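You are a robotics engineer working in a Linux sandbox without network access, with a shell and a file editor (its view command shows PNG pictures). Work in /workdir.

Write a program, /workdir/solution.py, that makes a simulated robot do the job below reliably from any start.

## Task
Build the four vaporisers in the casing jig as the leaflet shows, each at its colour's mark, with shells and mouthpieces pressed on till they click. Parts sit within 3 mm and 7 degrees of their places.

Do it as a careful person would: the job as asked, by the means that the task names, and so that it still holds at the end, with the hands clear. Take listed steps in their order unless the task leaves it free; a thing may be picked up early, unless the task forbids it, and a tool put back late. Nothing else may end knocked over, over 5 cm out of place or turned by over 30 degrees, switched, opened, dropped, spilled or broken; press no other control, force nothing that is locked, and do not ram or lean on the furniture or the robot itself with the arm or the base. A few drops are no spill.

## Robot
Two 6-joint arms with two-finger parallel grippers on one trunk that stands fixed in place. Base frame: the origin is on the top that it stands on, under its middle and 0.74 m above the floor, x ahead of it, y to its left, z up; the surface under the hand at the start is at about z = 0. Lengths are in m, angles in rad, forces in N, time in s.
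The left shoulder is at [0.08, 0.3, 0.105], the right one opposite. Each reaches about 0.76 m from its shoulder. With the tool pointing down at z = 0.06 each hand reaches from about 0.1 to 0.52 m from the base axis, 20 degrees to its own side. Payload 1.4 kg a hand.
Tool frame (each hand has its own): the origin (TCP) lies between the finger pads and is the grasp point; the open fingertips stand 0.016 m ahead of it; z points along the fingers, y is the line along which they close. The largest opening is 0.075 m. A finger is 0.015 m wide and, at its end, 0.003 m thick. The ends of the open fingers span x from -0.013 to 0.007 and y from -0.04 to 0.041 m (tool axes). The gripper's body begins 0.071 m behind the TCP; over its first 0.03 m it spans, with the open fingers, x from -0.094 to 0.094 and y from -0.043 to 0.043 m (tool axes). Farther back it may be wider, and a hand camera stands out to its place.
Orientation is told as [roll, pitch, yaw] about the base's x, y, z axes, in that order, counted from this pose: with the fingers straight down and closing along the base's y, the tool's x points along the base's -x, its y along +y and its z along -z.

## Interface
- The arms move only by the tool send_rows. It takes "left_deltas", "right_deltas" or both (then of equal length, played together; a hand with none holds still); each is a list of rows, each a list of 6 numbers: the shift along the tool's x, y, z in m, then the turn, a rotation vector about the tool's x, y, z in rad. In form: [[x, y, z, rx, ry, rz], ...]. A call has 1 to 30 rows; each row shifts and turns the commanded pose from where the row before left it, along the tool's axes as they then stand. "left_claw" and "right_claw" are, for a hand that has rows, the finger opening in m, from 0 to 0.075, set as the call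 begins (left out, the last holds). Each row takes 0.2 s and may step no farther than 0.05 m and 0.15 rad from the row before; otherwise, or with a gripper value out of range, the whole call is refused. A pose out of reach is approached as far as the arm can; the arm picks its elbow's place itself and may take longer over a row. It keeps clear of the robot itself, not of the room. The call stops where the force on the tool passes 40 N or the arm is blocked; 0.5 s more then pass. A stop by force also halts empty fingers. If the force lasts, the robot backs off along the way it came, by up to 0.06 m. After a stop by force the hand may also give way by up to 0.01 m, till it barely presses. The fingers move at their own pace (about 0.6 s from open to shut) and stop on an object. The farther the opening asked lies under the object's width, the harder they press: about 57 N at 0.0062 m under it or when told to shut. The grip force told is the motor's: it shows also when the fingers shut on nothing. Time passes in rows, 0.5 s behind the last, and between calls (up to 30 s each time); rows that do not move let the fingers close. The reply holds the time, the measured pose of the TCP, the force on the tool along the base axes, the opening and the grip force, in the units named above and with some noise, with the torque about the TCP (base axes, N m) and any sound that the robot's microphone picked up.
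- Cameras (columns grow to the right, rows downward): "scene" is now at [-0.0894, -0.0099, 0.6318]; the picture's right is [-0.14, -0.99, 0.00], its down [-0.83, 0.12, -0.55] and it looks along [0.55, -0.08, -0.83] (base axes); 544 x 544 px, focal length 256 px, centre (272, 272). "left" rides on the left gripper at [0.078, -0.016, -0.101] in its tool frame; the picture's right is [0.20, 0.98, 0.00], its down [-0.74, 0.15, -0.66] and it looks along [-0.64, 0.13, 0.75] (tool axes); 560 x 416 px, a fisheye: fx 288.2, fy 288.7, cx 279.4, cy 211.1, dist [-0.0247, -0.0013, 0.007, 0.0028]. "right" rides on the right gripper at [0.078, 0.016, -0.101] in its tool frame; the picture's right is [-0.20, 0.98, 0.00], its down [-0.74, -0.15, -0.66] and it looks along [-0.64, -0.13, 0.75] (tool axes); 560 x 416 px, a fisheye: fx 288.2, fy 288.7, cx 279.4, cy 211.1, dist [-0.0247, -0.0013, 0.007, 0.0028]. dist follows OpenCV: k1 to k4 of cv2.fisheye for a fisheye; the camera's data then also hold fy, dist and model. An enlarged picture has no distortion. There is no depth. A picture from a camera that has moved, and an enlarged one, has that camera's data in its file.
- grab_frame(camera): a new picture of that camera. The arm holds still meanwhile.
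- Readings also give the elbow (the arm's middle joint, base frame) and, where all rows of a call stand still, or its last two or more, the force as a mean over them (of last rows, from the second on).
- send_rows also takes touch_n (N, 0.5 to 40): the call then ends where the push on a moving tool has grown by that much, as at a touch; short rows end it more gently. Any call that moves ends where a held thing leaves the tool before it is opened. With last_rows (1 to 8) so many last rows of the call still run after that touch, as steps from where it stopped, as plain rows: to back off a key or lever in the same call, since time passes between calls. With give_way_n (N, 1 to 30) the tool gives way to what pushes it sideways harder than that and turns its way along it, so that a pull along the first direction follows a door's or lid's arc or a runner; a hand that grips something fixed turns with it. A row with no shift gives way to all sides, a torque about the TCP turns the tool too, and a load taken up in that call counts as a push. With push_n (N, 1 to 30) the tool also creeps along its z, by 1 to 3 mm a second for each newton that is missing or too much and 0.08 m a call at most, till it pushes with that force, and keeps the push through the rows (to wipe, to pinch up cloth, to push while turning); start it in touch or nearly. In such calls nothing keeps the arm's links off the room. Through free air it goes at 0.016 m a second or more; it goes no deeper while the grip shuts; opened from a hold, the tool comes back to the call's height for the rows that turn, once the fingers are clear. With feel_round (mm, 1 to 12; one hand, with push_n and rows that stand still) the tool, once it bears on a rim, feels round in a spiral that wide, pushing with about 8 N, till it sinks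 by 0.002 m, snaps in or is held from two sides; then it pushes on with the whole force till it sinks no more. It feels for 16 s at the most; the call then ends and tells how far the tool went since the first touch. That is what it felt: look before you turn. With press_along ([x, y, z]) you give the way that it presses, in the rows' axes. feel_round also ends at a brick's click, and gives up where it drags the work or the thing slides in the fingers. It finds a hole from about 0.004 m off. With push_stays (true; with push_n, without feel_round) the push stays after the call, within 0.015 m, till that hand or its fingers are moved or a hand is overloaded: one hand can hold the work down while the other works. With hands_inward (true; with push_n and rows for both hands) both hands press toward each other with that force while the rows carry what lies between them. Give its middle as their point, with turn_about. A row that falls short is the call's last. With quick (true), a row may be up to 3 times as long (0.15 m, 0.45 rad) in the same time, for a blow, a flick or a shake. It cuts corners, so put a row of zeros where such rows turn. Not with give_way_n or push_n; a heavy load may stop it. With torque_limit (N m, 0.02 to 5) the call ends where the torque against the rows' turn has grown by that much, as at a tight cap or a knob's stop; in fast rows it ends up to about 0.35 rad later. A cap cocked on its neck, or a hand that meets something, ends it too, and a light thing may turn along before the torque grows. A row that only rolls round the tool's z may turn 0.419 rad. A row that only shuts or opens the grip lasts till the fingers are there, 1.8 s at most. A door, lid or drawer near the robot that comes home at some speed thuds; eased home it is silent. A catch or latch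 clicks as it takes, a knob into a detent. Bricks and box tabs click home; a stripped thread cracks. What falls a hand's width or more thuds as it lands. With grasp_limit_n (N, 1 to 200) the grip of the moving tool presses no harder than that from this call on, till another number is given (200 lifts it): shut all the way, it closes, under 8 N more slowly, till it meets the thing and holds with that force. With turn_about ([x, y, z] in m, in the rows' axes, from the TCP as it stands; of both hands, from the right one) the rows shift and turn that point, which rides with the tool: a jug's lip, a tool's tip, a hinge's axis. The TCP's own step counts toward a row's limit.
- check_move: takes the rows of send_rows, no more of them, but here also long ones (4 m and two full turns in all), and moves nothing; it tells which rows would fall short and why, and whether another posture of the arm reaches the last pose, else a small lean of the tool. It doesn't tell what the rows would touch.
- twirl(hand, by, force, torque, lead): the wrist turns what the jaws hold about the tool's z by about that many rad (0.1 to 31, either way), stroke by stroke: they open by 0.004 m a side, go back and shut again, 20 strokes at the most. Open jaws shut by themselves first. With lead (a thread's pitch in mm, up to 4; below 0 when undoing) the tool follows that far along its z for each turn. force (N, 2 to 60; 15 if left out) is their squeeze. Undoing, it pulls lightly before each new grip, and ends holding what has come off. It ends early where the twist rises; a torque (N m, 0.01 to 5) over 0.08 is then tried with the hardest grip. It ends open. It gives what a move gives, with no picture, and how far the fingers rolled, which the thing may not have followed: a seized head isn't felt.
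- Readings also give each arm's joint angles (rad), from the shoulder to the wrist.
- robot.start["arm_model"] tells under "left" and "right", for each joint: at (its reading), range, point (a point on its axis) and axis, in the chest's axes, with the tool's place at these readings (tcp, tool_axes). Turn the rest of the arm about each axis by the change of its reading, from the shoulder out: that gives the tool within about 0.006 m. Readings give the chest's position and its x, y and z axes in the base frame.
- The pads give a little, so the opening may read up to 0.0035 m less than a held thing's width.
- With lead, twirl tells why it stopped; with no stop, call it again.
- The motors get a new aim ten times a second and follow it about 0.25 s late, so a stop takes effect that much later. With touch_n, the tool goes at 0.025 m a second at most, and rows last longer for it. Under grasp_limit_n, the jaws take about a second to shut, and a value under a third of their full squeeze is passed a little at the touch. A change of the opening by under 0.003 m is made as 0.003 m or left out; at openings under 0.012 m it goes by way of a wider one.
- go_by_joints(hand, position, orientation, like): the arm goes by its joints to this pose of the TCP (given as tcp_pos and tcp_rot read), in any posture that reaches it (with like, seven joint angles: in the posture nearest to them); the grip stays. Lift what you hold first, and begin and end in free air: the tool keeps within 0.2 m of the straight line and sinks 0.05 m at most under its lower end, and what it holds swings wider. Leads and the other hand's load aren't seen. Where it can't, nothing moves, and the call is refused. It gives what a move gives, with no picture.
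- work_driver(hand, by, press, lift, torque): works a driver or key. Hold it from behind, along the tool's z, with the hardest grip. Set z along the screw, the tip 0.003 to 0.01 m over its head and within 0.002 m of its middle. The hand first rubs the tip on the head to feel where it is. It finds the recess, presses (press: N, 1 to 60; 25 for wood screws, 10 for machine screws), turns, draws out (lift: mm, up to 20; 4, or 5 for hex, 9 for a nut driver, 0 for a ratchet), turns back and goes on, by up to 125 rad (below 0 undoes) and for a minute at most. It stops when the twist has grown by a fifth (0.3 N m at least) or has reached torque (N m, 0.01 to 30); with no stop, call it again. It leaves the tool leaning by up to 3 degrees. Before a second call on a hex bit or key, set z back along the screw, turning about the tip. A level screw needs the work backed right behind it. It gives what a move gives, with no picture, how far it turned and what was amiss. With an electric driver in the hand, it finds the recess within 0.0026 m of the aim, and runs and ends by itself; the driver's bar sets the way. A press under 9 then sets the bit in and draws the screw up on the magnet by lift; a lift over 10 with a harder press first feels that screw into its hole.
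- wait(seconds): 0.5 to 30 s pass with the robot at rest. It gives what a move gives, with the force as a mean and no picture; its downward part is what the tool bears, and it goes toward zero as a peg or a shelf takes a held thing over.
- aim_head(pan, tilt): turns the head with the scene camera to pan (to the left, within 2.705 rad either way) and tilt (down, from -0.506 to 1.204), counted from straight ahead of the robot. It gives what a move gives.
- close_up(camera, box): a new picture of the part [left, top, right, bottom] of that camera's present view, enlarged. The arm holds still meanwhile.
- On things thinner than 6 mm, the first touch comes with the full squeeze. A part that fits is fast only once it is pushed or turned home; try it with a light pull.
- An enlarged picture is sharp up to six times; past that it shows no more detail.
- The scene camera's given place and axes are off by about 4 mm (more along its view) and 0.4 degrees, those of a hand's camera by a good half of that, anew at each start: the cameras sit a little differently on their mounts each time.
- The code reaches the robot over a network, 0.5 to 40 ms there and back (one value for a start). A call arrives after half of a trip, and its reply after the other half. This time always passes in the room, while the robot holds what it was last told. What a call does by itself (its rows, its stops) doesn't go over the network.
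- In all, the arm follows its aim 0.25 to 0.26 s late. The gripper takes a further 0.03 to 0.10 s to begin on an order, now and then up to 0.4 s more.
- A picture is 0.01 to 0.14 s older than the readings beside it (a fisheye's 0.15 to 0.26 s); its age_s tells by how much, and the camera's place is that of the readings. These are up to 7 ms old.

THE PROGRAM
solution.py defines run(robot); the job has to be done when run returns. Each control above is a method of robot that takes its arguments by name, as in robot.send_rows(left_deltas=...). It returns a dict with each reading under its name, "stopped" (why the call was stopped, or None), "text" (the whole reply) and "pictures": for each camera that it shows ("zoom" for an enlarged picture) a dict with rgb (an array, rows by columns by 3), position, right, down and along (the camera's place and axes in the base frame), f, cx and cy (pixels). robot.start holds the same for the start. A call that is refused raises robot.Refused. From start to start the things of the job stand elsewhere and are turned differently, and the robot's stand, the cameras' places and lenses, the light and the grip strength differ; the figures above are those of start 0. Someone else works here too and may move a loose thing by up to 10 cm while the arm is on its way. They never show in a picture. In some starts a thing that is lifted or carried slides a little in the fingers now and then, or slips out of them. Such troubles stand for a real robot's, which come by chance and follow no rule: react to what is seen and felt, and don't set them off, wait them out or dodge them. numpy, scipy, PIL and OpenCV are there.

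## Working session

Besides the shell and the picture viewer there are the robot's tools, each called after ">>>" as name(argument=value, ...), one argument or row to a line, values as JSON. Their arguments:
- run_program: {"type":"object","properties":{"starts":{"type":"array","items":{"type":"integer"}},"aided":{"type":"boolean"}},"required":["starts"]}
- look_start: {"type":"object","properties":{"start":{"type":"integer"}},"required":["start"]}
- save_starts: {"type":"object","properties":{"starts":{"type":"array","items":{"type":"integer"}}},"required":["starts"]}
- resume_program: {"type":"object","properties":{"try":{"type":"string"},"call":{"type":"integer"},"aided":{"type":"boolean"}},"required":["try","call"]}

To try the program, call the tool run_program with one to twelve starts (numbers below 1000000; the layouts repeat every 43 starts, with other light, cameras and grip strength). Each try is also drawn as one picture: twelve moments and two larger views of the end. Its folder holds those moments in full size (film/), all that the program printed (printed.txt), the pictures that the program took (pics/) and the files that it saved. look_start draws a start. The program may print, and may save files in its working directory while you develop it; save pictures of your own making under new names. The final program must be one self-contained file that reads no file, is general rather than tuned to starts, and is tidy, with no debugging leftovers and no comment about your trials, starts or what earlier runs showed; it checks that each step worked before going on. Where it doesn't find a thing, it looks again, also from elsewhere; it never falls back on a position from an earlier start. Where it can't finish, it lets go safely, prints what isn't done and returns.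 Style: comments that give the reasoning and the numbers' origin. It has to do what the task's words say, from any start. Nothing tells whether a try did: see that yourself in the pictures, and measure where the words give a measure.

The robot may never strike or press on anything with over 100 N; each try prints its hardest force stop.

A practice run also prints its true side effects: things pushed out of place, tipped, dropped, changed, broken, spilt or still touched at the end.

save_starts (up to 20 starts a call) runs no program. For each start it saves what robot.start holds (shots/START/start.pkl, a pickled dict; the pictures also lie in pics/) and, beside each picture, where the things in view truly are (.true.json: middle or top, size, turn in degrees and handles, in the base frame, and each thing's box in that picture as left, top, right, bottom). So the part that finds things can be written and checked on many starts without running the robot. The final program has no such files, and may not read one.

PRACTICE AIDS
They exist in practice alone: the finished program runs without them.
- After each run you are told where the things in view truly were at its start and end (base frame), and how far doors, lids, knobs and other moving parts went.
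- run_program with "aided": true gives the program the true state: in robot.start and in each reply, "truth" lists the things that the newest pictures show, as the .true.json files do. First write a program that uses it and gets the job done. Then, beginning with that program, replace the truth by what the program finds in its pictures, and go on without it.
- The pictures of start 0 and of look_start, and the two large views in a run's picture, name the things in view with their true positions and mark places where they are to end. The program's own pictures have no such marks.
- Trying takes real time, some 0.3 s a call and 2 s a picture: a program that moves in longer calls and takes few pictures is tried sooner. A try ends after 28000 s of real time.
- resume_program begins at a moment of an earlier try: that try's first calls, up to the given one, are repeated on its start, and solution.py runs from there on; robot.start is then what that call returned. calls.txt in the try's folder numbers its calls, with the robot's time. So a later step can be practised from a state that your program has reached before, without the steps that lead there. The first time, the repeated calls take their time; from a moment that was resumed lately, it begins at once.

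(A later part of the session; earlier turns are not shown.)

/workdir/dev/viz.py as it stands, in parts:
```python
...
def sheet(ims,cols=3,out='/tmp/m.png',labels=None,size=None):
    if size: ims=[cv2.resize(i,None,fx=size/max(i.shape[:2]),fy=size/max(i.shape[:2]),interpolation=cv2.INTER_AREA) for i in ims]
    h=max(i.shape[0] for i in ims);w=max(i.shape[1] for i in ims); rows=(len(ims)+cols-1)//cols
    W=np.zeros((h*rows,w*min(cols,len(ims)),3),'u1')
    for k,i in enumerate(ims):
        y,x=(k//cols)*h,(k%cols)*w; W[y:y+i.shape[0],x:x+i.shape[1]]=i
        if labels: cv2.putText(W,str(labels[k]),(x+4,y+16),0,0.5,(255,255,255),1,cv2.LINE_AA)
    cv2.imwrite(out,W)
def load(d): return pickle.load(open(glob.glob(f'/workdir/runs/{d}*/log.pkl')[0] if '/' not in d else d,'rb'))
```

```bash
cd /workdir && cat src/a_geom.py src/b_shape.py src/c_parts.py
```

```text
import itertools

import cv2
import numpy as np
from scipy.spatial import ConvexHull
from scipy.spatial.transform import Rotation

# ---------------------------------------------------------------------------
# Geometry. Poses are 4x4 matrices; lengths in m, angles in rad.
# ---------------------------------------------------------------------------
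MM = 0.001
DEG = np.pi / 180
UP = np.array([0.0, 0.0, 1.0])
DOWN = np.diag([-1.0, 1.0, -1.0])  # the tool's axes at roll = pitch = yaw = 0


def norm(v):
    return float(np.sqrt(np.dot(v, v)))


def unit(v):
    return v / (np.linalg.norm(v, axis=-1, keepdims=True) + 1e-12)


def wrap(angle, period=2 * np.pi):
    return (angle + period / 2) % period - period / 2


def skew(v):
    return np.array([[0, -v[2], v[1]], [v[2], 0, -v[0]], [-v[1], v[0], 0]])


def rot(v):
    """Rotation matrix of a rotation vector."""
    return cv2.Rodrigues(np.array(v, float))[0]


def rotvec(R):
    return Rotation.from_matrix(R).as_rotvec()


def rx(a):
    c, s = np.cos(a), np.sin(a)
    return np.array([[1, 0, 0], [0, c, -s], [0, s, c]])


def ry(a):
    c, s = np.cos(a), np.sin(a)
    return np.array([[c, 0, s], [0, 1, 0], [-s, 0, c]])


def rz(a):
    c, s = np.cos(a), np.sin(a)
    return np.array([[c, -s, 0], [s, c, 0], [0, 0, 1]])


def pose(R=None, p=(0, 0, 0)):
    T = np.eye(4)
    if R is not None:
        T[:3, :3] = R
    T[:3, 3] = p
    return T


def shift(x=0.0, y=0.0, z=0.0):
    return pose(None, (x, y, z))


def inv(T):
    return pose(T[:3, :3].T, -T[:3, :3].T @ T[:3, 3])


def apply(T, P):
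    return np.asarray(P) @ T[:3, :3].T + T[:3, 3]


def nudge(T, d):
    """T shifted by d[:3] and turned about its own origin by d[3:], both in the outer axes."""
    return pose(rot(d[3:]) @ T[:3, :3], T[:3, 3] + d[:3])


def gap(A, B):
    """The nudge that takes pose A to pose B."""
    return np.r_[B[:3, 3] - A[:3, 3], rotvec(B[:3, :3] @ A[:3, :3].T)]


def turn6(R):
    """R as it acts on a nudge."""
    return np.kron(np.eye(2), R)


def spread(shifts, turns, R=None):
    """Covariance of a nudge from its deviations in mm and degrees, along the axes R."""
    S = np.diag(np.r_[np.ones(3) * shifts * MM, np.ones(3) * turns * DEG] ** 2)
    return S if R is None else turn6(R) @ S @ turn6(R).T


def ramp(x, lo, hi):
    return np.clip((x - lo) / (hi - lo), 0, 1)
from a_geom import *  # DEV


# ---------------------------------------------------------------------------
# Shapes: every thing is a union of painted convex pieces.
# ---------------------------------------------------------------------------
BENCH, RED, YELLOW, BLUE, PURPLE, WHITE, BLACK, LIGHT, MIXED = range(9)
COLOURS = {RED: "red", YELLOW: "yellow", BLUE: "blue", PURPLE: "purple"}


def ring(z, length, width, radius=0.0, x=0.0, y=0.0):
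    """Corner points (m) of a rounded rectangle given in mm."""
    arc = np.linspace(0, np.pi / 2, 7 if radius > 4.5 else 4 if radius > 0 else 1)
    points = []
    for k, (sx, sy) in enumerate(((1, 1), (-1, 1), (-1, -1), (1, -1))):
        for a in arc + k * np.pi / 2:
            points.append((x + sx * (length / 2 - radius) + radius * np.cos(a),
                           y + sy * (width / 2 - radius) + radius * np.sin(a), z))
    return np.array(points) * MM


def along_edges(A, B, spacing):
    """Evenly spaced points on the segments A-B, with the index of each one's segment."""
    counts = np.maximum(1, np.round(np.linalg.norm(B - A, axis=1) / spacing)).astype(int)
    index = np.repeat(np.arange(len(A)), counts)
    part = np.concatenate([(np.arange(n) + 0.5) / n for n in counts])[:, None]
    return A[index] + part * (B - A)[index], index


class Piece:
    """The convex hull of some points."""

    def __init__(self, paint, *points):
        self.paint = paint
        hull = ConvexHull(np.vstack(points))
        self.corners = hull.points[hull.vertices]
        self.planes = np.unique(hull.equations.round(6), axis=0)
        normals = hull.equations[:, :3]
        edges = [(*np.delete(hull.simplices[i], k), i, j)
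                 for i, row in enumerate(hull.neighbors) for k, j in enumerate(row)
                 if i < j and normals[i] @ normals[j] < 0.9995]
        a, b, i, j = np.array(edges).T
        self.edges = hull.points[a], hull.points[b], normals[i], normals[j]


class Shape:
    """Pieces, and points on their edges that a picture can be searched for.

    Rims are rings on the surface, such as the mouth of a hollow; they only help to
    tell one way up from another.
    """

    def __init__(self, pieces, rims=(), spacing=2 * MM):
        self.pieces = pieces
        self.corners = np.vstack([p.corners for p in pieces])
        self.low, self.high = self.corners.min(0), self.corners.max(0)
        self.centre = (self.low + self.high) / 2
        self.radius = np.linalg.norm(self.corners - self.centre, axis=1).max()
        edges = [p.edges for p in pieces]
        for points, facing in rims:
            normal = np.tile(UP * facing, (len(points), 1))
            edges.append((points, np.roll(points, 1, 0), normal, normal))
        A, B, n1, n2 = (np.vstack(column) for column in zip(*edges))
        self.points, i = along_edges(A, B, spacing)
        self.tangents, self.n1, self.n2 = unit(B - A)[i], n1[i], n2[i]
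        bend = (self.n1 * self.n2).sum(1)
        self.crease = (bend < 0.8) | (bend > 0.9999)
        self.planes = np.vstack([p.planes for p in pieces])
        self.first = np.cumsum([0] + [len(p.planes) for p in pieces[:-1]])
        self.paints = np.array([p.paint for p in pieces])

    def hit(self, T, rays):
        """Depth and paint where rays from the origin first meet the shape at pose T."""
        eye = inv(T)[:3, 3]
        slope = (rays @ T[:3, :3] @ self.planes[:, :3].T).astype(np.float32)
        height = (self.planes[:, :3] @ eye + self.planes[:, 3]).astype(np.float32)
        t = -height / np.where(np.abs(slope) < 1e-9, np.float32(1e-9), slope)
        enter = np.maximum.reduceat(np.where(slope < 0, t, -np.inf), self.first, axis=1)
        leave = np.minimum.reduceat(np.where(slope >= 0, t, np.inf), self.first, axis=1)
        enter[(enter > leave) | (enter < 0)] = np.inf
        nearest = enter.argmin(1)
        return enter[np.arange(len(rays)), nearest], self.paints[nearest]

    def distance(self, P):
        """Signed distance of points from the shape; a little too small beside corners."""
        heights = P @ self.planes[:, :3].T + self.planes[:, 3]
        return np.maximum.reduceat(heights, self.first, axis=1).min(1)


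def block(paint, z0, z1, *outline, **place):
    return Piece(paint, ring(z0, *outline, **place), ring(z1, *outline, **place))
from b_shape import *  # DEV

JIG_P = dict(pitch=62., plate_l=263., plate_w=69.5, plate_y=-5.5, top=6., nest_l=52.1, nest_w=38.05, nest_r=4.4, nest_h=5.25, mark_l=36., mark_w=13., mark_y=-30.45)
def make_jig(p=JIG_P):
    pieces=[block(WHITE,0,p['top'],p['plate_l'],p['plate_w'],y=p['plate_y'])]
    for k,c in enumerate(COLOURS):
        x=(k-1.5)*p['pitch']
        pieces.append(block(BLACK,p['top'],p['top']+p['nest_h'],p['nest_l'],p['nest_w'],p['nest_r'],x=x))
        pieces.append(block(c,p['top']-0.1,p['top']+0.1,p['mark_l'],p['mark_w'],x=x,y=p['mark_y']))
    return Shape(pieces,spacing=3*MM)
JIG=make_jig()
```

```bash
cd /workdir && cat src/d_view.py src/e_find.py
```

```text
from b_shape import *  # DEV


# ---------------------------------------------------------------------------
# Pictures, and the fit of a shape's pose to the edges in one.
# ---------------------------------------------------------------------------
BENCH_RGB = np.array([0.66, 1.0, 0.85])  # the green mat, in the light that makes white white


def white_balance(rgb):
    """Gains that bring the mat in this picture to BENCH_RGB; each camera has its own cast."""
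    x = rgb.reshape(-1, 3).astype(float)
    r, g, b = x.T
    mat = (g > 1.2 * r) & (g > 1.02 * b) & (b > 1.05 * r) & (g > 40)
    return BENCH_RGB / (np.median(x[mat], 0) if mat.sum() > 500 else BENCH_RGB * 120)


def paints_of(colour):
    """How much each balanced colour looks like each paint, from 0 to 1.

    Ratios of the channels hardly change in shade. As (log R/G, log B/G) the mat lies at
    (-0.4, -0.15), red at (1.1, -0.1), yellow at (0.2, -1.3), blue at (-0.55, 0.6), purple
    at (0.45, 0.85) and greys at 0; the ramps lie about halfway between.
    """
    logs = np.log(np.maximum(colour, 0) + np.float32(0.04))
    a, b = logs[..., 0] - logs[..., 1], logs[..., 2] - logs[..., 1]
    light = logs.max(-1)
    red = ramp(a - np.abs(b), 0.15, 0.45)
    yellow = ramp(-b - np.maximum(a, 0), 0.3, 0.6)
    blue = np.minimum(ramp(b - 0.3 * a, 0.22, 0.5), ramp(-a, 0.0, 0.2))
    purple = np.minimum(np.minimum(ramp(b, 0.18, 0.42), ramp(a, -0.1, 0.1)), ramp(b - 0.5 * a, 0, 0.2))
    rest = np.maximum(1 - red - yellow - blue - purple, 0)
    bench = rest * ramp(-a, 0.16, 0.32)
    grey = rest - bench
    return np.stack([bench, red, yellow, blue, purple, grey * ramp(light, -0.75, -0.4),
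                     grey * ramp(-light, 0.1, 0.45), light], -1)


def camera_pose(picture):
    u, _, v = np.linalg.svd(np.array([picture[k] for k in ("right", "down", "along")], float).T)
    return pose(u @ v, picture["position"])


class View:
    """A picture with its camera. `C` is the best guess of the camera's true pose."""

    def __init__(self, picture, gains, C=None):
        self.image = picture["rgb"].astype(np.float32) * gains.astype(np.float32)
        self.size = np.array(self.image.shape[1::-1])
        self.f = np.array([picture["f"], picture.get("fy", picture["f"])])
        self.centre = np.array([picture["cx"], picture["cy"]]) - 0.5  # pixels count from their corner
        self.dist = picture.get("dist")
        self.C = camera_pose(picture) if C is None else C
        self.maps = {}

    def project(self, P):
        """Pixels of points given in the camera's frame."""
        P = np.asarray(P)
        if self.dist is None:
            return P[..., :2] / np.maximum(P[..., 2:], 1e-3) * self.f + self.centre
        r = np.linalg.norm(P[..., :2], axis=-1, keepdims=True) + 1e-12
        t = np.arctan2(r, P[..., 2:])
        t = t * np.polyval([*self.dist[::-1], 1], np.minimum(t, 1.2) ** 2)
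        return P[..., :2] * t / r * self.f + self.centre

    def pixels(self, P):
        return self.project(apply(inv(self.C), P))

    def rays(self, uv):
        xy = (np.asarray(uv, float) - self.centre) / self.f
        if self.dist is not None:
            r = np.linalg.norm(xy, axis=-1, keepdims=True) + 1e-12
            t = r
            for _ in range(3):
                t = r / np.polyval([*self.dist[::-1], 1], np.minimum(t, 1.2) ** 2)
            xy = xy * np.tan(np.minimum(t, 1.5)) / r
        return unit(np.concatenate([xy, np.ones_like(xy[..., :1])], -1))

    def on_plane(self, uv, z):
        d = self.rays(uv) @ self.C[:3, :3].T
        return self.C[:3, 3] + d * (z - self.C[2, 3]) / d[..., 2:]

    def inside(self, uv, margin=0):
        return ((uv >= margin) & (uv <= self.size - 1 - margin)).all(-1)

    def sample(self, uv):
        return cv2.remap(self.image, uv.astype(np.float32), None, cv2.INTER_LINEAR,
                         borderMode=cv2.BORDER_REPLICATE)

    def paint_map(self, step):
        """Paints of the picture shrunk `step` times."""
        if step not in self.maps:
            small = cv2.resize(self.image, None, fx=1 / step, fy=1 / step, interpolation=cv2.INTER_AREA)
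            self.maps[step] = paints_of(small if step > 1 else cv2.GaussianBlur(small, (0, 0), 0.7))
        return self.maps[step]


class Outline:
    """The edge points of a shape at pose T (camera frame) that the picture should show.

    Two rays, just either side of each point, tell which paints meet there, and whether
    one of the `others` (shape, pose) hides it. `key` is the paint whose map should step
    down along the normal where `sign` is 1, up where it is -1; `sign` 0 marks a mere crease.
    """

    def __init__(self, view, shape, T, others=(), most=260, creases=False):
        eye = inv(T)[:3, 3]
        sight = unit(eye - shape.points)
        f1, f2 = (shape.n1 * sight).sum(1), (shape.n2 * sight).sum(1)
        chosen = np.flatnonzero((f1 * f2 < 0) | ((f1 > 0) & (f2 > 0) & shape.crease))
        P = apply(T, shape.points[chosen])
        chosen = chosen[view.inside(view.project(P), 4) & (P[:, 2] > 0.02)]
        if len(chosen) > 2 * most:
            chosen = chosen[np.linspace(0, len(chosen) - 1, 2 * most).astype(int)]
        P = apply(T, shape.points[chosen])
        uv, depth = view.project(P), np.linalg.norm(P, axis=1)
        run = unit(view.project(P + 1e-4 * shape.tangents[chosen] @ T[:3, :3].T) - uv)
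        normal = run[:, ::-1] * (1, -1)
        aside = np.maximum(1.5, 0.35 * MM * view.f[0] / depth)[:, None] * normal
        rays = view.rays(np.vstack([uv - aside, uv + aside]))
        own, paint = shape.hit(T, rays)
        paint[np.isinf(own)] = BENCH
        met, depths = own.copy(), np.tile(depth, 2)
        for other, pose_ in others:
            centre = apply(pose_, other.centre)
            near = np.flatnonzero(np.linalg.norm(np.cross(rays, centre), axis=1) < other.radius)
            if len(near):
                t, p = other.hit(pose_, rays[near])
                closer = t < met[near]
                met[near[closer]], paint[near[closer]] = t[closer], p[closer]
        hidden = (met < depths - 4 * MM) & ((met < own) | np.tile((own < depths - 4 * MM).reshape(2, -1).all(0), 2))
        hidden |= (own == met) & (met < depths - 4 * MM) & np.roll(np.isinf(own), len(P)) & np.tile(f1[chosen] * f2[chosen] > 0, 2)
        before, after = paint.reshape(2, -1)
        seen = ~hidden.reshape(2, -1).any(0) & np.isfinite(own).reshape(2, -1).any(0)
        seen &= (before != MIXED) & (after != MIXED)
        # The more telling of the two paints is the key: a colour before white before black.
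        rank = np.array([0, 3, 3, 3, 3, 2, 1, 0, 0])
        mine = np.isfinite(own).reshape(2, -1) * 0.5
        first = rank[before] + mine[0] >= rank[after] + mine[1]
        key, sign = np.where(first, before, after), np.where(first, 1, -1)
        key[(before + after == WHITE + BLACK) & (key == WHITE)] = LIGHT
        sign[before == after] = 0
        keep = np.flatnonzero(seen & ((sign != 0) | creases))
        self.points, self.uv, self.normal = shape.points[chosen[keep]], uv[keep], normal[keep]
        self.key, self.sign = key[keep], sign[keep]
        self.view = view

    def __len__(self):
        return len(self.points)

    def move(self, T):
        self.uv = self.view.project(apply(T, self.points))

    def search(self, reach):
        """Offset (px) along each normal to the best edge within reach, and its strength."""
        w = 2 if reach < 5 else int(2 + reach / 5)
        s = np.arange(-reach - w - 1, reach + w + 2)
        line = self.uv[:, None] + s[None, :, None] * self.normal[:, None]
        side = self.normal[:, None, ::-1] * (1, -1)
        colour = sum(self.view.sample(line + k * side) for k in (-1, 0, 1)) / 3
        n = np.arange(len(self))
        level = paints_of(colour)[n, :, self.key]
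        total = np.cumsum(np.pad(level, ((0, 0), (1, 0))), 1)
        at = np.arange(w + 1, len(s) - w - 1)
        step = (total[:, at] - total[:, at - w] - total[:, at + w + 1] + total[:, at + 1]) / w
        step = np.minimum(step * self.sign[:, None] * np.where(self.key == LIGHT, 1.6, 1)[:, None], 1)
        logs = np.log(np.maximum(colour, 0) + 0.1)
        plain = np.minimum(3.5 * np.abs(logs[:, at + 1] - logs[:, at - 1]).max(2), 1)
        step = np.where(self.sign[:, None] == 0, plain, step) * self.view.inside(line[:, at], 1)
        best = (step * np.exp(-0.5 * (s[at] / (reach + 1.0)) ** 2)).argmax(1)
        strength, i = step[n, best], at[best]
        # The paint maps are not linear in a blurred edge; its true place is where the
        # colour itself changes fastest.
        window = colour[n[:, None], i[:, None] + np.arange(-3, 4)]
        change = np.diff(window, axis=1) @ unit(window[:, -1] - window[:, 0])[..., None]
        weight = np.maximum(change[..., 0] - 0.4 * change.max(1), 0) + 1e-9
        return s[i] + weight @ np.arange(-2.5, 3) / weight.sum(1), strength

    def slide(self, reach, spread_px=None):
        """The shift of the whole outline (px) that suits the paint maps best, and how well."""
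        step = int(np.clip(round(reach / 16), 1, 6))
        maps = self.view.paint_map(step)
        use = np.flatnonzero(self.sign)[::max(1, len(self) // 120)]
        k = np.arange(-(reach // step), reach // step + 1, dtype=np.int32)
        du, dv = (g.ravel() for g in np.meshgrid(k, k))
        score = 0
        for way in (-1, 1):
            u, v = np.round((self.uv[use] + 0.5) / step - 0.5 + way * 1.6 * self.normal[use]).astype(np.int32).T
            values = maps[np.clip(v[:, None] + dv, 0, maps.shape[0] - 1),
                          np.clip(u[:, None] + du, 0, maps.shape[1] - 1), self.key[use, None]]
            score = score - way * self.sign[use, None] * values
        score = np.clip(score, -1, 1).mean(0)
        best = (score - 0.05 * (du * du + dv * dv) * (step / reach) ** 2).argmax()
        return np.array([du[best], dv[best]]) * step, score[best]


class Fit:
    """Pose T of a shape in the camera's frame, from a guess with covariance `prior`.

    `support` is the share of its outline that is found on an edge, `info` what the picture
    alone tells about the pose (inverse covariance), `count` the number of points in view.
    """

    def __init__(self, view, shape, guess, prior, others=(), slack=3 * MM, start=None, most=260):
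        self.T = guess.copy() if start is None else start.copy()
        self.support, self.count, self.info, self.pull = 0.0, 0, np.zeros((6, 6)), np.zeros(6)
        middle = apply(self.T, shape.centre)
        depth = norm(middle) if shape.radius < 0.06 else max(0.6 * norm(middle), 0.1)
        scale = view.f[0] / depth
        reach = int(np.clip(slack * scale, 3, 100))
        if reach > 14:
            outline = Outline(view, shape, self.T, others, most)
            if len(outline) < 12:
                return
            duv = outline.slide(reach)[0]
            uv = outline.uv.mean(0)
            distance = np.linalg.norm(apply(self.T, outline.points), axis=1).mean()
            self.T[:3, 3] += (view.rays(uv + duv) - view.rays(uv)) * distance
            reach = int(np.clip(reach / 3, 10, 20))
        belief = np.linalg.inv(prior)
        reaches = [reach] * 2 + [r for r in (12, 8, 5) if r < reach] + [3, 3]
        for k, reach in enumerate(reaches):
            if k % 2 == 0 or k == len(reaches) - 1:
                outline = Outline(view, shape, self.T, others, most)
            if len(outline) < 12:
                return
            outline.move(self.T)
            offset, strength = outline.search(reach)
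            target = outline.uv + offset[:, None] * outline.normal
            found = ramp(strength, 0.2, 0.5)
            for width in (0.6, 0.35, 0.25):
                P = apply(self.T, outline.points)
                uv = view.project(P)
                slope = np.stack([((view.project(P + 1e-5 * e) - uv) * outline.normal).sum(1)
                                  for e in np.eye(3)], 1) / 1e-5
                J = np.hstack([slope, np.cross(P - self.T[:3, 3], slope)])
                miss = ((target - uv) * outline.normal).sum(1)
                soft = max(reach * width, 0.2 * MM * scale)
                weight = found / (1 + (miss / soft) ** 2) ** 2
                # Neighbouring points share their errors: count them as 40 independent ones,
                # each off by the blur (0.35 px) and the model's own error (0.1 mm).
                weight *= min(1, 40 / len(miss)) / (0.35 ** 2 + (0.1 * MM * scale) ** 2 + 0.1 * (reach - 3))
                self.info, pull = (J.T * weight) @ J, (J.T * weight) @ miss
                step = np.linalg.solve(self.info + belief, pull + belief @ gap(self.T, guess))
                self.T = nudge(self.T, step)
                self.pull = pull - self.info @ step
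        self.count = len(outline)
        self.support = float((found * (np.abs(miss) < max(1.5, 0.45 * MM * scale))).mean())
        self.outline, self.miss, self.found = outline, miss, found
from c_parts import *  # DEV
from d_view import *  # DEV


def find_jig(view):
    """The jig's pose from a picture of the bench, or None."""
    cell = 3 * MM
    x, y = np.meshgrid(np.arange(0.1, 0.5, cell), np.arange(-0.55, 0.55, cell), indexing="ij")
    uv = view.pixels(np.stack([x, y, np.full_like(x, 6 * MM)], -1))
    flat = paints_of(view.sample(uv)) * view.inside(uv)[..., None]
    best = (0, None)
    for yaw in np.arange(-120, -59, 3) * DEG:
        score = 0
        for k, colour in enumerate(COLOURS):
            for paint, across, size in ((colour, -30, (3, 9)), (BLACK, 16, (2, 12)), (BLACK, -16, (2, 12))):
                d = rz(yaw) @ [(k - 1.5) * 62 * MM, across * MM, 0] / cell
                mean = cv2.blur(flat[..., paint], size[::-1])
                moved = cv2.warpAffine(mean, np.float32([[1, 0, -d[1]], [0, 1, -d[0]]]), mean.shape[::-1])
                score = score + moved * (1 if paint == colour else 0.25)
        at = np.unravel_index(score.argmax(), score.shape)
        best = max(best, (score[at], (x[at], y[at], yaw)), key=lambda b: b[0])
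    if best[0] < 2.2:
        return None
    x, y, yaw = best[1]
    return pose(rz(yaw), (x, y, 0))
```

```bash
cd /workdir && cat dev/kin.py dev/exp.py dev/viz.py dev/shapefit.py
```

```text
import numpy as np
from scipy.spatial.transform import Rotation
DOWN = np.diag([-1.0, 1.0, -1.0])
def rot(v):
    v=np.asarray(v,float); a=np.sqrt(v@v)
    if a<1e-12: return np.eye(3)
    x,y,z=v/a; K=np.array([[0,-z,y],[z,0,-x],[-y,x,0]])
    return np.eye(3)+np.sin(a)*K+(1-np.cos(a))*K@K
def rotvec(R): return Rotation.from_matrix(R).as_rotvec()
def rx(a): return rot([a,0,0])
def ry(a): return rot([0,a,0])
def rz(a): return rot([0,0,a])
def pose(R=None,p=(0,0,0)):
    T=np.eye(4)
    if R is not None: T[:3,:3]=R
    T[:3,3]=p
    return T
def inv(T): return pose(T[:3,:3].T,-T[:3,:3].T@T[:3,3])
def apply(T,P): return np.asarray(P)@T[:3,:3].T+T[:3,3]
def tool_pose(r,h):
    a=r[h+'_tcp_rot']
    return pose(rz(a[2])@ry(a[1])@rx(a[0])@DOWN,r[h+'_tcp_pos'])
def cam_pose(p):
    R=np.array([p['right'],p['down'],p['along']],float).T
    U,_,V=np.linalg.svd(R)
    return pose(U@V,p['position'])
UP,FORE,FOFF,L4,L6,OFF=0.264,0.25224,0.24017,0.0739,0.1664,0.0440
LIM=np.array([[-2.58309,3.01942],[-1.53589,2.05949],[0.03491,3.05433],[-1.53589,1.53589],[-1.53589,1.53589],[-2.05949,2.05949]])
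class Kin:
    """canonical joints: q0 about +z, q1..q3 about +y, q4 about link x, q5 about tool z"""
    def __init__(s,h):
        s.h=h; s.side=1 if h=='left' else -1
        s.base=np.array([0.06,0.3*s.side,0.105])
        s.lim=LIM.copy()
        if h=='left': s.lim[0]=-LIM[0,::-1]
    def from_read(s,a):
        g=-s.side
        return np.array([g*a[0],a[1],a[3],a[4],g*(a[5]-np.pi/2),g*a[6]])
    def frames(s,q):
        T0=pose(rz(q[0]),s.base)
        T1=T0@pose(ry(q[1]),[0.02,0,0])
        T2=T1@pose(ry(q[2]),[0,0,UP])
        T3=T2@pose(ry(q[3]),[-FORE*np.sin(FOFF),0,FORE*np.cos(FOFF)])
        T4=T3@pose(rx(q[4]),[0,0,L4])
        T5=T4@pose(rz(q[5]))
        return [T0,T1,T2,T3,T4,T5,T5@pose(None,[OFF,0,L6])]
    def fk(s,q): return s.frames(q)[-1]
    def ik(s,T):
        w=apply(T,[-OFF,0,-L6])-s.base
        q0=np.arctan2(w[1],w[0]); R=rz(-q0)@T[:3,:3]; z=R[:,2]
        q4=-np.arcsin(np.clip(z[1],-1,1)); pit=np.arctan2(z[0],z[2])
        if pit<-1: pit+=2*np.pi
        M=(ry(pit)@rx(q4)).T@R; q5=np.arctan2(M[1,0],M[0,0])
        x=np.hypot(w[0],w[1])-0.02-L4*np.sin(pit); zz=w[2]-L4*np.cos(pit)
        c=(x*x+zz*zz-UP**2-FORE**2)/(2*UP*FORE)
        if abs(c)>1: return None
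        e=np.arccos(c); q1=np.arctan2(x,zz)-np.arctan2(FORE*np.sin(e),UP+FORE*np.cos(e))
        q2=e+FOFF
        return np.array([q0,q1,q2,pit-q1-q2,q4,q5])
    def ok(s,q,m=0.03): return q is not None and (q>s.lim[:,0]+m).all() and (q<s.lim[:,1]-m).all()
def rows_between(T0,T1,step=0.045,turn=0.14,n=None):
    d=np.linalg.norm(T1[:3,3]-T0[:3,3]); v=rotvec(T0[:3,:3].T@T1[:3,:3])
    n=n or max(1,int(np.ceil(max(d/step,np.linalg.norm(v)/turn))))
    return [pose(T0[:3,:3]@rot(v*k/n),T0[:3,3]+(T1[:3,3]-T0[:3,3])*k/n) for k in range(1,n+1)]
def to_rows(T0,Ts):
    out=[]
    for T in Ts:
        D=inv(T0)@T; out.append([float(x) for x in np.r_[D[:3,3],rotvec(D[:3,:3])]]); T0=T
    return out
def joint_path(k,q0,q1,step=0.045,turn=0.14,n=1):
    while True:
        Ts=[k.fk(q0+(q1-q0)*i/n) for i in range(n+1)]
        R=np.array(to_rows(Ts[0],Ts[1:]))
        if np.linalg.norm(R[:,:3],axis=1).max()<=step and np.linalg.norm(R[:,3:],axis=1).max()<=turn: return Ts
        n+=1
import numpy as np, time, pickle
from kin import *
np.set_printoptions(precision=4,suppress=True,linewidth=200)
class Rig:
    def __init__(s,robot):
        s.robot=robot; s.r=robot.start; s.k={h:Kin(h) for h in ('left','right')}; s.log=[]; s.scene=robot.start['pictures'].get('scene'); s.t0=time.time()
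    def T(s,h): return tool_pose(s.r,h)
    def q(s,h): return s.k[h].from_read(s.r[h+'_joint angles'])
    def send(s,rows,**kw):
        n=max(len(v) for v in rows.values())
        for h in rows: rows[h]=rows[h]+[[0.0]*6]*(n-len(rows[h]))
        for i in range(0,n,30):
            s.r=s.robot.send_rows(**{h+'_deltas':v[i:i+30] for h,v in rows.items()},**kw)
            if s.r['stopped']: print('STOP',s.r['stopped']); break
        return s.r
    def joints(s,**tg):
        rows={}
        for h,q1 in tg.items():
            Ts=joint_path(s.k[h],s.q(h),np.array(q1,float)); rows[h]=to_rows(Ts[0],Ts[1:])
        return s.send(rows)
    def line(s,h,T,**kw):
        step=kw.pop('step',0.045)
        return s.send({h:to_rows(s.T(h),rows_between(s.T(h),T,step))},**kw)
    def goto(s,h,T):
        q=s.k[h].ik(T)
        assert s.k[h].ok(q,0.0),q
        return s.joints(**{h:q})
    def keep(s,r,key,tag):
        p=dict(r['pictures'][key]); p['tag']=tag; p['truth']=r.get('truth'); p['read']={k:v for k,v in s.r.items() if k not in('pictures','truth','text')}
        s.log.append(p); return p
    def zoom(s,cam,box,tag=''): return s.keep(s.robot.close_up(camera=cam,box=[float(b) for b in box]),'zoom',cam+':'+tag)
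    def frame(s,cam,tag=''):
        p=s.keep(s.robot.grab_frame(camera=cam),cam,cam+':frame:'+tag)
        if cam=='scene': s.scene=p
        return p
    def scene_at(s,P,half,tag=''):
        c=apply(inv(cam_pose(s.scene)),P); u=s.scene['f']*c[:2]/c[2]+272; r=s.scene['f']*half/c[2]
        u=np.clip(u,r,544-r)
        return s.zoom('scene',[u[0]-r,u[1]-r,u[0]+r,u[1]+r],tag)
    def save(s): pickle.dump(s.log,open('log.pkl','wb'))
PARK=[0,-0.45,1.3,0.9,0,0]
def hand_box(g,h,P,half):
    """box in the fisheye round the base point P (by the read pose)"""
    import cv2
    C=g.T(h)@CAM[h]; c=apply(inv(C),P); th=np.arctan2(np.hypot(c[0],c[1]),c[2]); d=c[:2]/np.hypot(c[0],c[1])
    u=np.array([279.4,211.1])+288.2*th*(1-0.0247*th*th)*d; r=288.2*half/np.linalg.norm(c)
    return [max(0,u[0]-r),max(0,u[1]-r),min(560,u[0]+r),min(416,u[1]+r)]
CAM={'left':pose(rot([-0.5999,-0.4887,1.3036]),[0.078,-0.0158,-0.1005]),'right':pose(rot([-0.5158,-0.6331,1.6905]),[0.079,0.016,-0.1001])}
sys_path=__import__('sys').path; sys_path.insert(0,'/workdir/src')
GP=np.array([[x,y,z,r] for x,y,z,r in [(0,.04,.01,.01),(0,-.04,.01,.01),(-.09,.05,-.065,.015),(-.09,-.05,-.065,.015),(0,.05,-.065,.015),(0,-.05,-.065,.015),(.085,0,-.105,.03),(-.044,0,-.12,.04),(-.044,0,-.166,.055),(-.04,.045,-.03,.015),(-.04,-.045,-.03,.015)]])
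def safe(k,q,J,zmin=0.115):
    F=k.frames(q); P=np.vstack([apply(F[6],GP[:,:3]),F[3][:3,3],F[2][:3,3]]); r=np.r_[GP[:,3],0.05,0.05]
    if (P[:,2]-r<zmin).any() or (P[:,0]+r>J[0,3]+0.19+0.2*(P[:,2]-0.05)).any(): return False
    if (np.hypot(P[:,0]+0.02,P[:,1])-r<0.07).any(): return False
    if ((P[:,1]+r>J[1,3]+0.27)&(P[:,2]-r<0.19)&(P[:,0]>0.15)).any() or (P[:,1]-r<J[1,3]-0.45).any(): return False
    if (P[:,1]*k.side<-0.2).any(): return False
    return np.hypot(*(F[4][:2,3]-k.base[:2]))>0.09 and abs(q[4])<1.2
def jig_box(C,J,shape,pad=0.03):
    c=apply(inv(C)@J,shape.corners); th=np.arctan2(np.hypot(c[:,0],c[:,1]),c[:,2]); d=c[:,:2]/np.hypot(c[:,0],c[:,1])[:,None]
    u=np.array([279.4,211.1])+288.2*(th*(1-0.0247*th*th))[:,None]*d
    return u
import sys; sys.path.insert(0,'/workdir/src')
from e_find import *
import pickle,glob,time
np.set_printoptions(precision=4,suppress=True,linewidth=200)
def show(view,items,scale=1,crop=None,gain=130):
    im=np.clip(view.image*gain,0,255).astype('u1')[...,::-1]
    im=cv2.resize(im,None,fx=scale,fy=scale,interpolation=cv2.INTER_CUBIC)
    for it in items:
        o=it if isinstance(it,Outline) else Outline(view,it[0],it[1],it[2] if len(it)>2 else (),most=600,creases=True)
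        for (u,v),sg in zip(o.uv,o.sign):
            cv2.circle(im,(int((u+.5)*scale*16-8),int((v+.5)*scale*16-8)),12,(255,0,255) if sg else (255,255,0),-1,cv2.LINE_AA,4)
    if crop is not None: im=im[int(crop[1]*scale):int(crop[3]*scale),int(crop[0]*scale):int(crop[2]*scale)]
    return np.ascontiguousarray(im)
def sheet(ims,cols=3,out='/tmp/m.png',labels=None,size=None):
    if size: ims=[cv2.resize(i,None,fx=size/max(i.shape[:2]),fy=size/max(i.shape[:2]),interpolation=cv2.INTER_AREA) for i in ims]
    h=max(i.shape[0] for i in ims);w=max(i.shape[1] for i in ims); rows=(len(ims)+cols-1)//cols
    W=np.zeros((h*rows,w*min(cols,len(ims)),3),'u1')
    for k,i in enumerate(ims):
        y,x=(k//cols)*h,(k%cols)*w; W[y:y+i.shape[0],x:x+i.shape[1]]=i
        if labels: cv2.putText(W,str(labels[k]),(x+4,y+16),0,0.5,(255,255,255),1,cv2.LINE_AA)
    cv2.imwrite(out,W)
def load(d): return pickle.load(open(glob.glob(f'/workdir/runs/{d}*/log.pkl')[0] if '/' not in d else d,'rb'))
from viz import *
from scipy.spatial import cKDTree
def refine_shape(make,p,names,obs,iters=3,prior=None,eps=0.2,sig=3.0):
    """obs: list of dict(view,T,prior,guess,others). ICP on the parameters, poses eliminated."""
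    p=dict(p); p0=dict(p)
    for it in range(iters):
        S=make(p); Ss=[make({**p,n:p[n]+eps}) for n in names]
        H=np.eye(len(names))/sig**2; g=np.array([(p0[n]-p[n]) for n in names])/sig**2; sup=[];rms=[]
        for o in obs:
            v=o['view']; oth=o.get('others',())
            F=Fit(v,S,o.get('guess',o['T']),o['prior'],oth,slack=0.8*MM,start=o['T'],most=500); o['T']=F.T; o['F']=F
            if F.count<20: continue
            sup.append(F.support); O=F.outline; O.move(F.T); P=apply(F.T,O.points); sc=v.f[0]/np.linalg.norm(P,axis=1).mean()
            sl=np.stack([((v.project(P+1e-5*e)-O.uv)*O.normal).sum(1) for e in np.eye(3)],1)/1e-5
            J=np.hstack([sl,np.cross(P-F.T[:3,3],sl)]); K=[]
            for S2 in Ss:
                O2=Outline(v,S2,F.T,oth,most=5000)
                w=6.
                f=lambda o_:np.c_[o_.uv,w*o_.normal*o_.sign[:,None]*sc*MM,o_.key*100]
                d,i=cKDTree(f(O2)).query(f(O)); k=((O2.uv[i]-O.uv)*O2.normal[i]).sum(1)*np.sign((O2.normal[i]*O.normal).sum(1))/eps
                K.append(np.where(np.abs(k)<2.5*sc*MM,k,0))
            K=np.array(K).T
            off,st=O.search(int(max(3,0.9*MM*sc))); wt=ramp(st,0.3,0.6)/(1+(off/max(1,0.4*MM*sc))**2)**2*min(1,40/len(off))/(0.35**2+(0.1*MM*sc)**2)
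            rms.append(np.sqrt((wt*off**2).sum()/wt.sum())/sc/MM)
            B=np.linalg.inv(o['prior']); A=(J.T*wt)@J+B; Cc=(J.T*wt)@K
            gj=(J.T*wt)@off+B@gap(F.T,o.get('guess',F.T))
            H+=(K.T*wt)@K-Cc.T@np.linalg.solve(A,Cc); g+=(K.T*wt)@off-Cc.T@np.linalg.solve(A,gj)
        d=np.linalg.solve(H,g); sd=np.sqrt(np.diag(np.linalg.inv(H)))
        for n,x in zip(names,d): p[n]+=float(np.clip(x,-1.5,1.5))
        print('support',np.round(np.mean(sup),3),'rms mm',np.round(np.mean(rms),3),len(sup))
    print({n:(round(p[n],2),round(float(s),2)) for n,s in zip(names,sd)})
    return p
```

```bash
cd /workdir && cat dev/calfit.py mont.py solution.py; ls start0 start0/pics runs/005_start0 runs/005_start0/pics | head -80; python3 -c "
import pickle
L=pickle.load(open('runs/005_start0/log.pkl','rb'))
for i,p in enumerate(L): print(i,p['tag'],p['rgb'].shape,round(p['f']))
"
```

```text
import sys; sys.path.insert(0,'/workdir/dev')
from viz import *
import kin
from scipy.optimize import least_squares
D=pickle.load(open('/tmp/cal2.pkl','rb'))
MASS=[(1,[0,0,0.13],1.2),(2,[-0.03,0,0.13],1.0),(3,[0,0,0.05],0.45),(4,[0,0,0.0],0.4),(5,[0,0,0.07],0.7)]
AX=[2,1,1,1,0,2]
def grav(k,q):
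    F=k.frames(q); tau=np.zeros(6)
    for i,c,m in MASS:
        c=apply(F[i],c)
        for j in range(i+1): tau[j]+=np.cross(c-F[j][:3,3],[0,0,-9.81*m])@F[j][:3,AX[j]]
    return tau
def prep(key):
    s,h=key; k=kin.Kin(h); d=D[key]
    X=np.mean([gap(pose(),inv(kin.tool_pose(o['read'],h))@o['C']) for o in d],0); CAM=nudge(pose(),X)
    for o in d: o['q']=k.ik(o['C']@inv(CAM)); o['tau']=grav(k,o['q'])
    return k,CAM,[o for o in d if not o['fish']]
def solve(key,feat,show=False,extra=None):
    k,CAM,d=prep(key); Fe=[feat(o) for o in d]; n=Fe[0].shape[1]
    def res(x,raw=False):
        r=[]
        for o,f in zip(d,Fe):
            T=k.fk(o['q']+f@x[12:]); C=T@nudge(CAM,x[:6]); J=nudge(o['J'],x[6:12])
            e=gap(inv(C)@J,o['T'])
            if raw:
                Tt=J@inv(o['T'])@inv(nudge(CAM,x[:6])); r.append(np.r_[gap(T,Tt),k.ik(Tt)-k.ik(T)]); continue
            S=np.linalg.inv(o['info'])+spread(0.7,0.15); r.append(np.linalg.solve(np.linalg.cholesky(S),e))
        if raw: return np.array(r)
        return np.r_[np.concatenate(r),x[:3]/.003,x[3:6]/.005,x[6:9]/.006,x[9:12]/.005,x[12:]/0.1]
    R=least_squares(res,np.zeros(12+n),loss='soft_l1',x_scale=0.01); E=res(R.x,True)
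    md=lambda E:1.48*np.median(np.abs(E),0)
    print(key,'mm',(md(E[:,:3])/MM).round(2),'deg',(md(E[:,3:6])/DEG).round(2),'q',(md(E[:,6:])/DEG).round(2))
    if show: print('    cam',(R.x[:6]*[1e3,1e3,1e3,57,57,57]).round(1),'jig',(R.x[6:12]*[1e3,1e3,1e3,57,57,57]).round(1),'\n    ',(R.x[12:]/DEG).round(2))
    return d,E,R.x
if __name__=='__main__':
    I=np.eye(6)
    for name,feat in (('offs',lambda o:I),('offs+sag',lambda o:np.hstack([I,np.diag(o['tau'])[:,1:5]])),):
        print(name)
        for key in D: solve(key,feat,True)
import sys
from PIL import Image
def mont(files,out,cols=3,size=None):
    ims=[Image.open(f).convert('RGB') for f in files]
    if size: ims=[im.resize((size,int(size*im.height/im.width)),Image.LANCZOS) for im in ims]
    w=max(i.width for i in ims);h=max(i.height for i in ims)
    rows=(len(ims)+cols-1)//cols
    W=Image.new('RGB',(w*min(cols,len(ims)),h*rows))
    for k,im in enumerate(ims): W.paste(im,((k%cols)*w,(k//cols)*h))
    W.save(out)
if __name__=='__main__':
    a=sys.argv[1:]
    cols=3;size=None
    while a[0].startswith('-'):
        if a[0]=='-c': cols=int(a[1])
        if a[0]=='-s': size=int(a[1])
        a=a[2:]
    mont(a,'/tmp/m.png',cols,size)
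import sys; sys.path.insert(0,'/workdir/dev')
from exp import *
import e_find as V
def run(robot):
    g=Rig(robot); rng=np.random.default_rng(1)
    g.joints(left=PARK,right=PARK)
    g.r=robot.aim_head(pan=0.0,tilt=1.05); p=g.frame('scene')
    J=V.find_jig(V.View(p,V.white_balance(p['rgb'][200:350,200:350])))
    g.scene_at(J[:3,3],0.15,'jig')
    for x in (0.13,0.42):
        for y in (-0.28,0,0.28): g.scene_at([x,y+J[1,3],0],0.17,'tile')
    for h in ('right','left'):
        k=g.k[h]; n=0; tries=0
        while n<30 and tries<200000:
            tries+=1
            P=np.array([rng.uniform(0.1,0.45),rng.uniform(-0.1,0.5)*k.side+rng.uniform(0,1)*J[1,3],rng.uniform(0.12,0.2)])
            a=rng.uniform(0,6.28); T=pose(rot(rng.uniform(0,0.9)*np.array([np.cos(a),np.sin(a),0]))@rz(rng.uniform(-3.14,3.14))@DOWN,P)
            q=k.ik(T)
            if not k.ok(q,0.06) or not safe(k,q,J): continue
            u=jig_box(T@CAM[h],J,V.JIG)
            if (u<20).any() or (u[:,0]>540).any() or (u[:,1]>300).any() or np.ptp(u,axis=0).max()<170: continue
            q0=g.q(h)
            if np.abs(q-q0).max()>2.2 or not all(safe(k,q0+(q-q0)*s,J,0.105) for s in np.linspace(0.1,1,12)): continue
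            g.joints(**{h:q}); g.send({h:[[0]*6]})
            u=jig_box(g.T(h)@CAM[h],J,V.JIG); lo=np.maximum(u.min(0)-30,0); hi=np.minimum(u.max(0)+30,[560,416])
            p=g.zoom(h,[lo[0],lo[1],hi[0],hi[1]],'cal'); p['qt']=q; p['q0']=q0; n+=1
            if n%6==0: g.frame(h,'cal')
        for w in (0.075,0.04,0.02,0.0):
            g.send({h:[[0]*6]*4},**{h+'_claw':w}); g.zoom(h,[170,120,390,340],f'fingers{w}')
        g.send({h:[[0]*6]*2},**{h+'_claw':0.075})
        g.joints(**{h:PARK})
    g.save()
runs/005_start0:
calls.txt
film
film.png
log.pkl
pics
printed.txt
solution.py

runs/005_start0/pics:
000_left.json
000_left.png
000_right.json
000_right.png
000_scene.json
000_scene.png
003_scene.json
003_scene.png
006_zoom.json
006_zoom.png
009_zoom.json
009_zoom.png
010_zoom.json
010_zoom.png
013_zoom.json
013_zoom.png
016_zoom.json
016_zoom.png
017_zoom.json
017_zoom.png
022_right.json
022_right.png
023_zoom.json
023_zoom.png
025_right.json
025_right.png
026_zoom.json
026_zoom.png
028_right.json
028_right.png
029_zoom.json
029_zoom.png
032_right.json
032_right.png
033_zoom.json
033_zoom.png
035_right.json
035_right.png
036_zoom.json
036_zoom.png
038_right.json
038_right.png
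039_zoom.json
039_zoom.png
042_right.json
042_right.png
043_zoom.json
043_zoom.png
045_right.json
045_right.png
046_zoom.json
046_zoom.png
048_right.json
048_right.png
049_zoom.json
049_zoom.png
051_right.json
051_right.png
052_zoom.json
052_zoom.png
055_right.json
055_right.png
056_zoom.json
056_zoom.png
058_right.json
058_right.png
059_zoom.json
059_zoom.png

start0:
0 scene:frame: (544, 544, 3) 256
1 scene:grip-1.57_0.075 (544, 544, 3) 992
2 scene:grip-1.57_0.024 (544, 544, 3) 992
3 scene:tip-1.57_0.024 (544, 544, 3) 2486
4 scene:grip3.14_0.075 (544, 544, 3) 1014
5 scene:grip3.14_0.024 (544, 544, 3) 1015
6 scene:tip3.14_0.024 (544, 544, 3) 2545
7 right:frame:via (416, 560, 3) 288
8 right:via (560, 560, 3) 1321
9 right:frame:ymouth (416, 560, 3) 288
10 right:ymouth (560, 560, 3) 1299
11 right:frame:ymouth (416, 560, 3) 288
12 right:ymouth (560, 560, 3) 1306
13 right:frame:rmouth (416, 560, 3) 288
14 right:rmouth (560, 560, 3) 1286
15 right:frame:core (416, 560, 3) 288
16 right:core (560, 560, 3) 842
17 right:frame:nest (416, 560, 3) 288
18 right:nest (560, 560, 3) 944
19 right:frame:nest (416, 560, 3) 288
20 right:nest (560, 560, 3) 950
21 right:frame:via (416, 560, 3) 288
22 right:via (560, 560, 3) 1077
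23 right:frame:bcap (416, 560, 3) 288
24 right:bcap (560, 560, 3) 1547
25 right:frame:seal (416, 560, 3) 288
26 right:seal (560, 560, 3) 1771
27 right:frame:core (416, 560, 3) 288
28 right:core (560, 560, 3) 899
29 right:frame:core (416, 560, 3) 288
30 right:core (560, 560, 3) 884
```

View /workdir/start0/pics/000_scene.png

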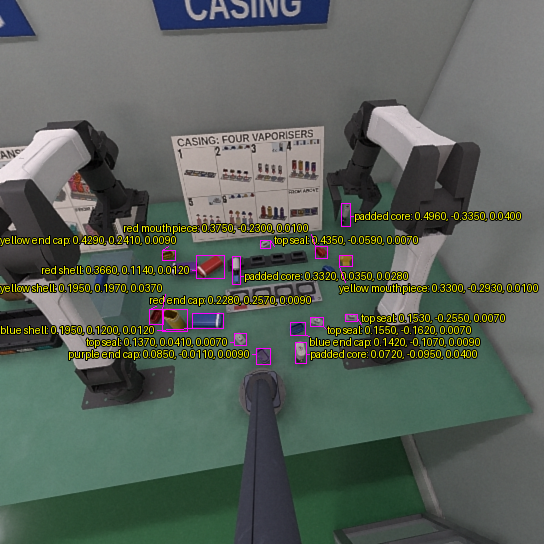

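```bash
cd /workdir && cat > /tmp/a.py <<'E'
import sys; sys.path.insert(0,'/workdir/dev')
from viz import *
L=load('005_start0')
ids=[10,12,14,16,18,24,26,28,30]
sheet([L[i]['rgb'][...,::-1] for i in ids],3,labels=[L[i]['tag'] for i in ids])
E
python3 /tmp/a.py
```

```text
(no output)
```

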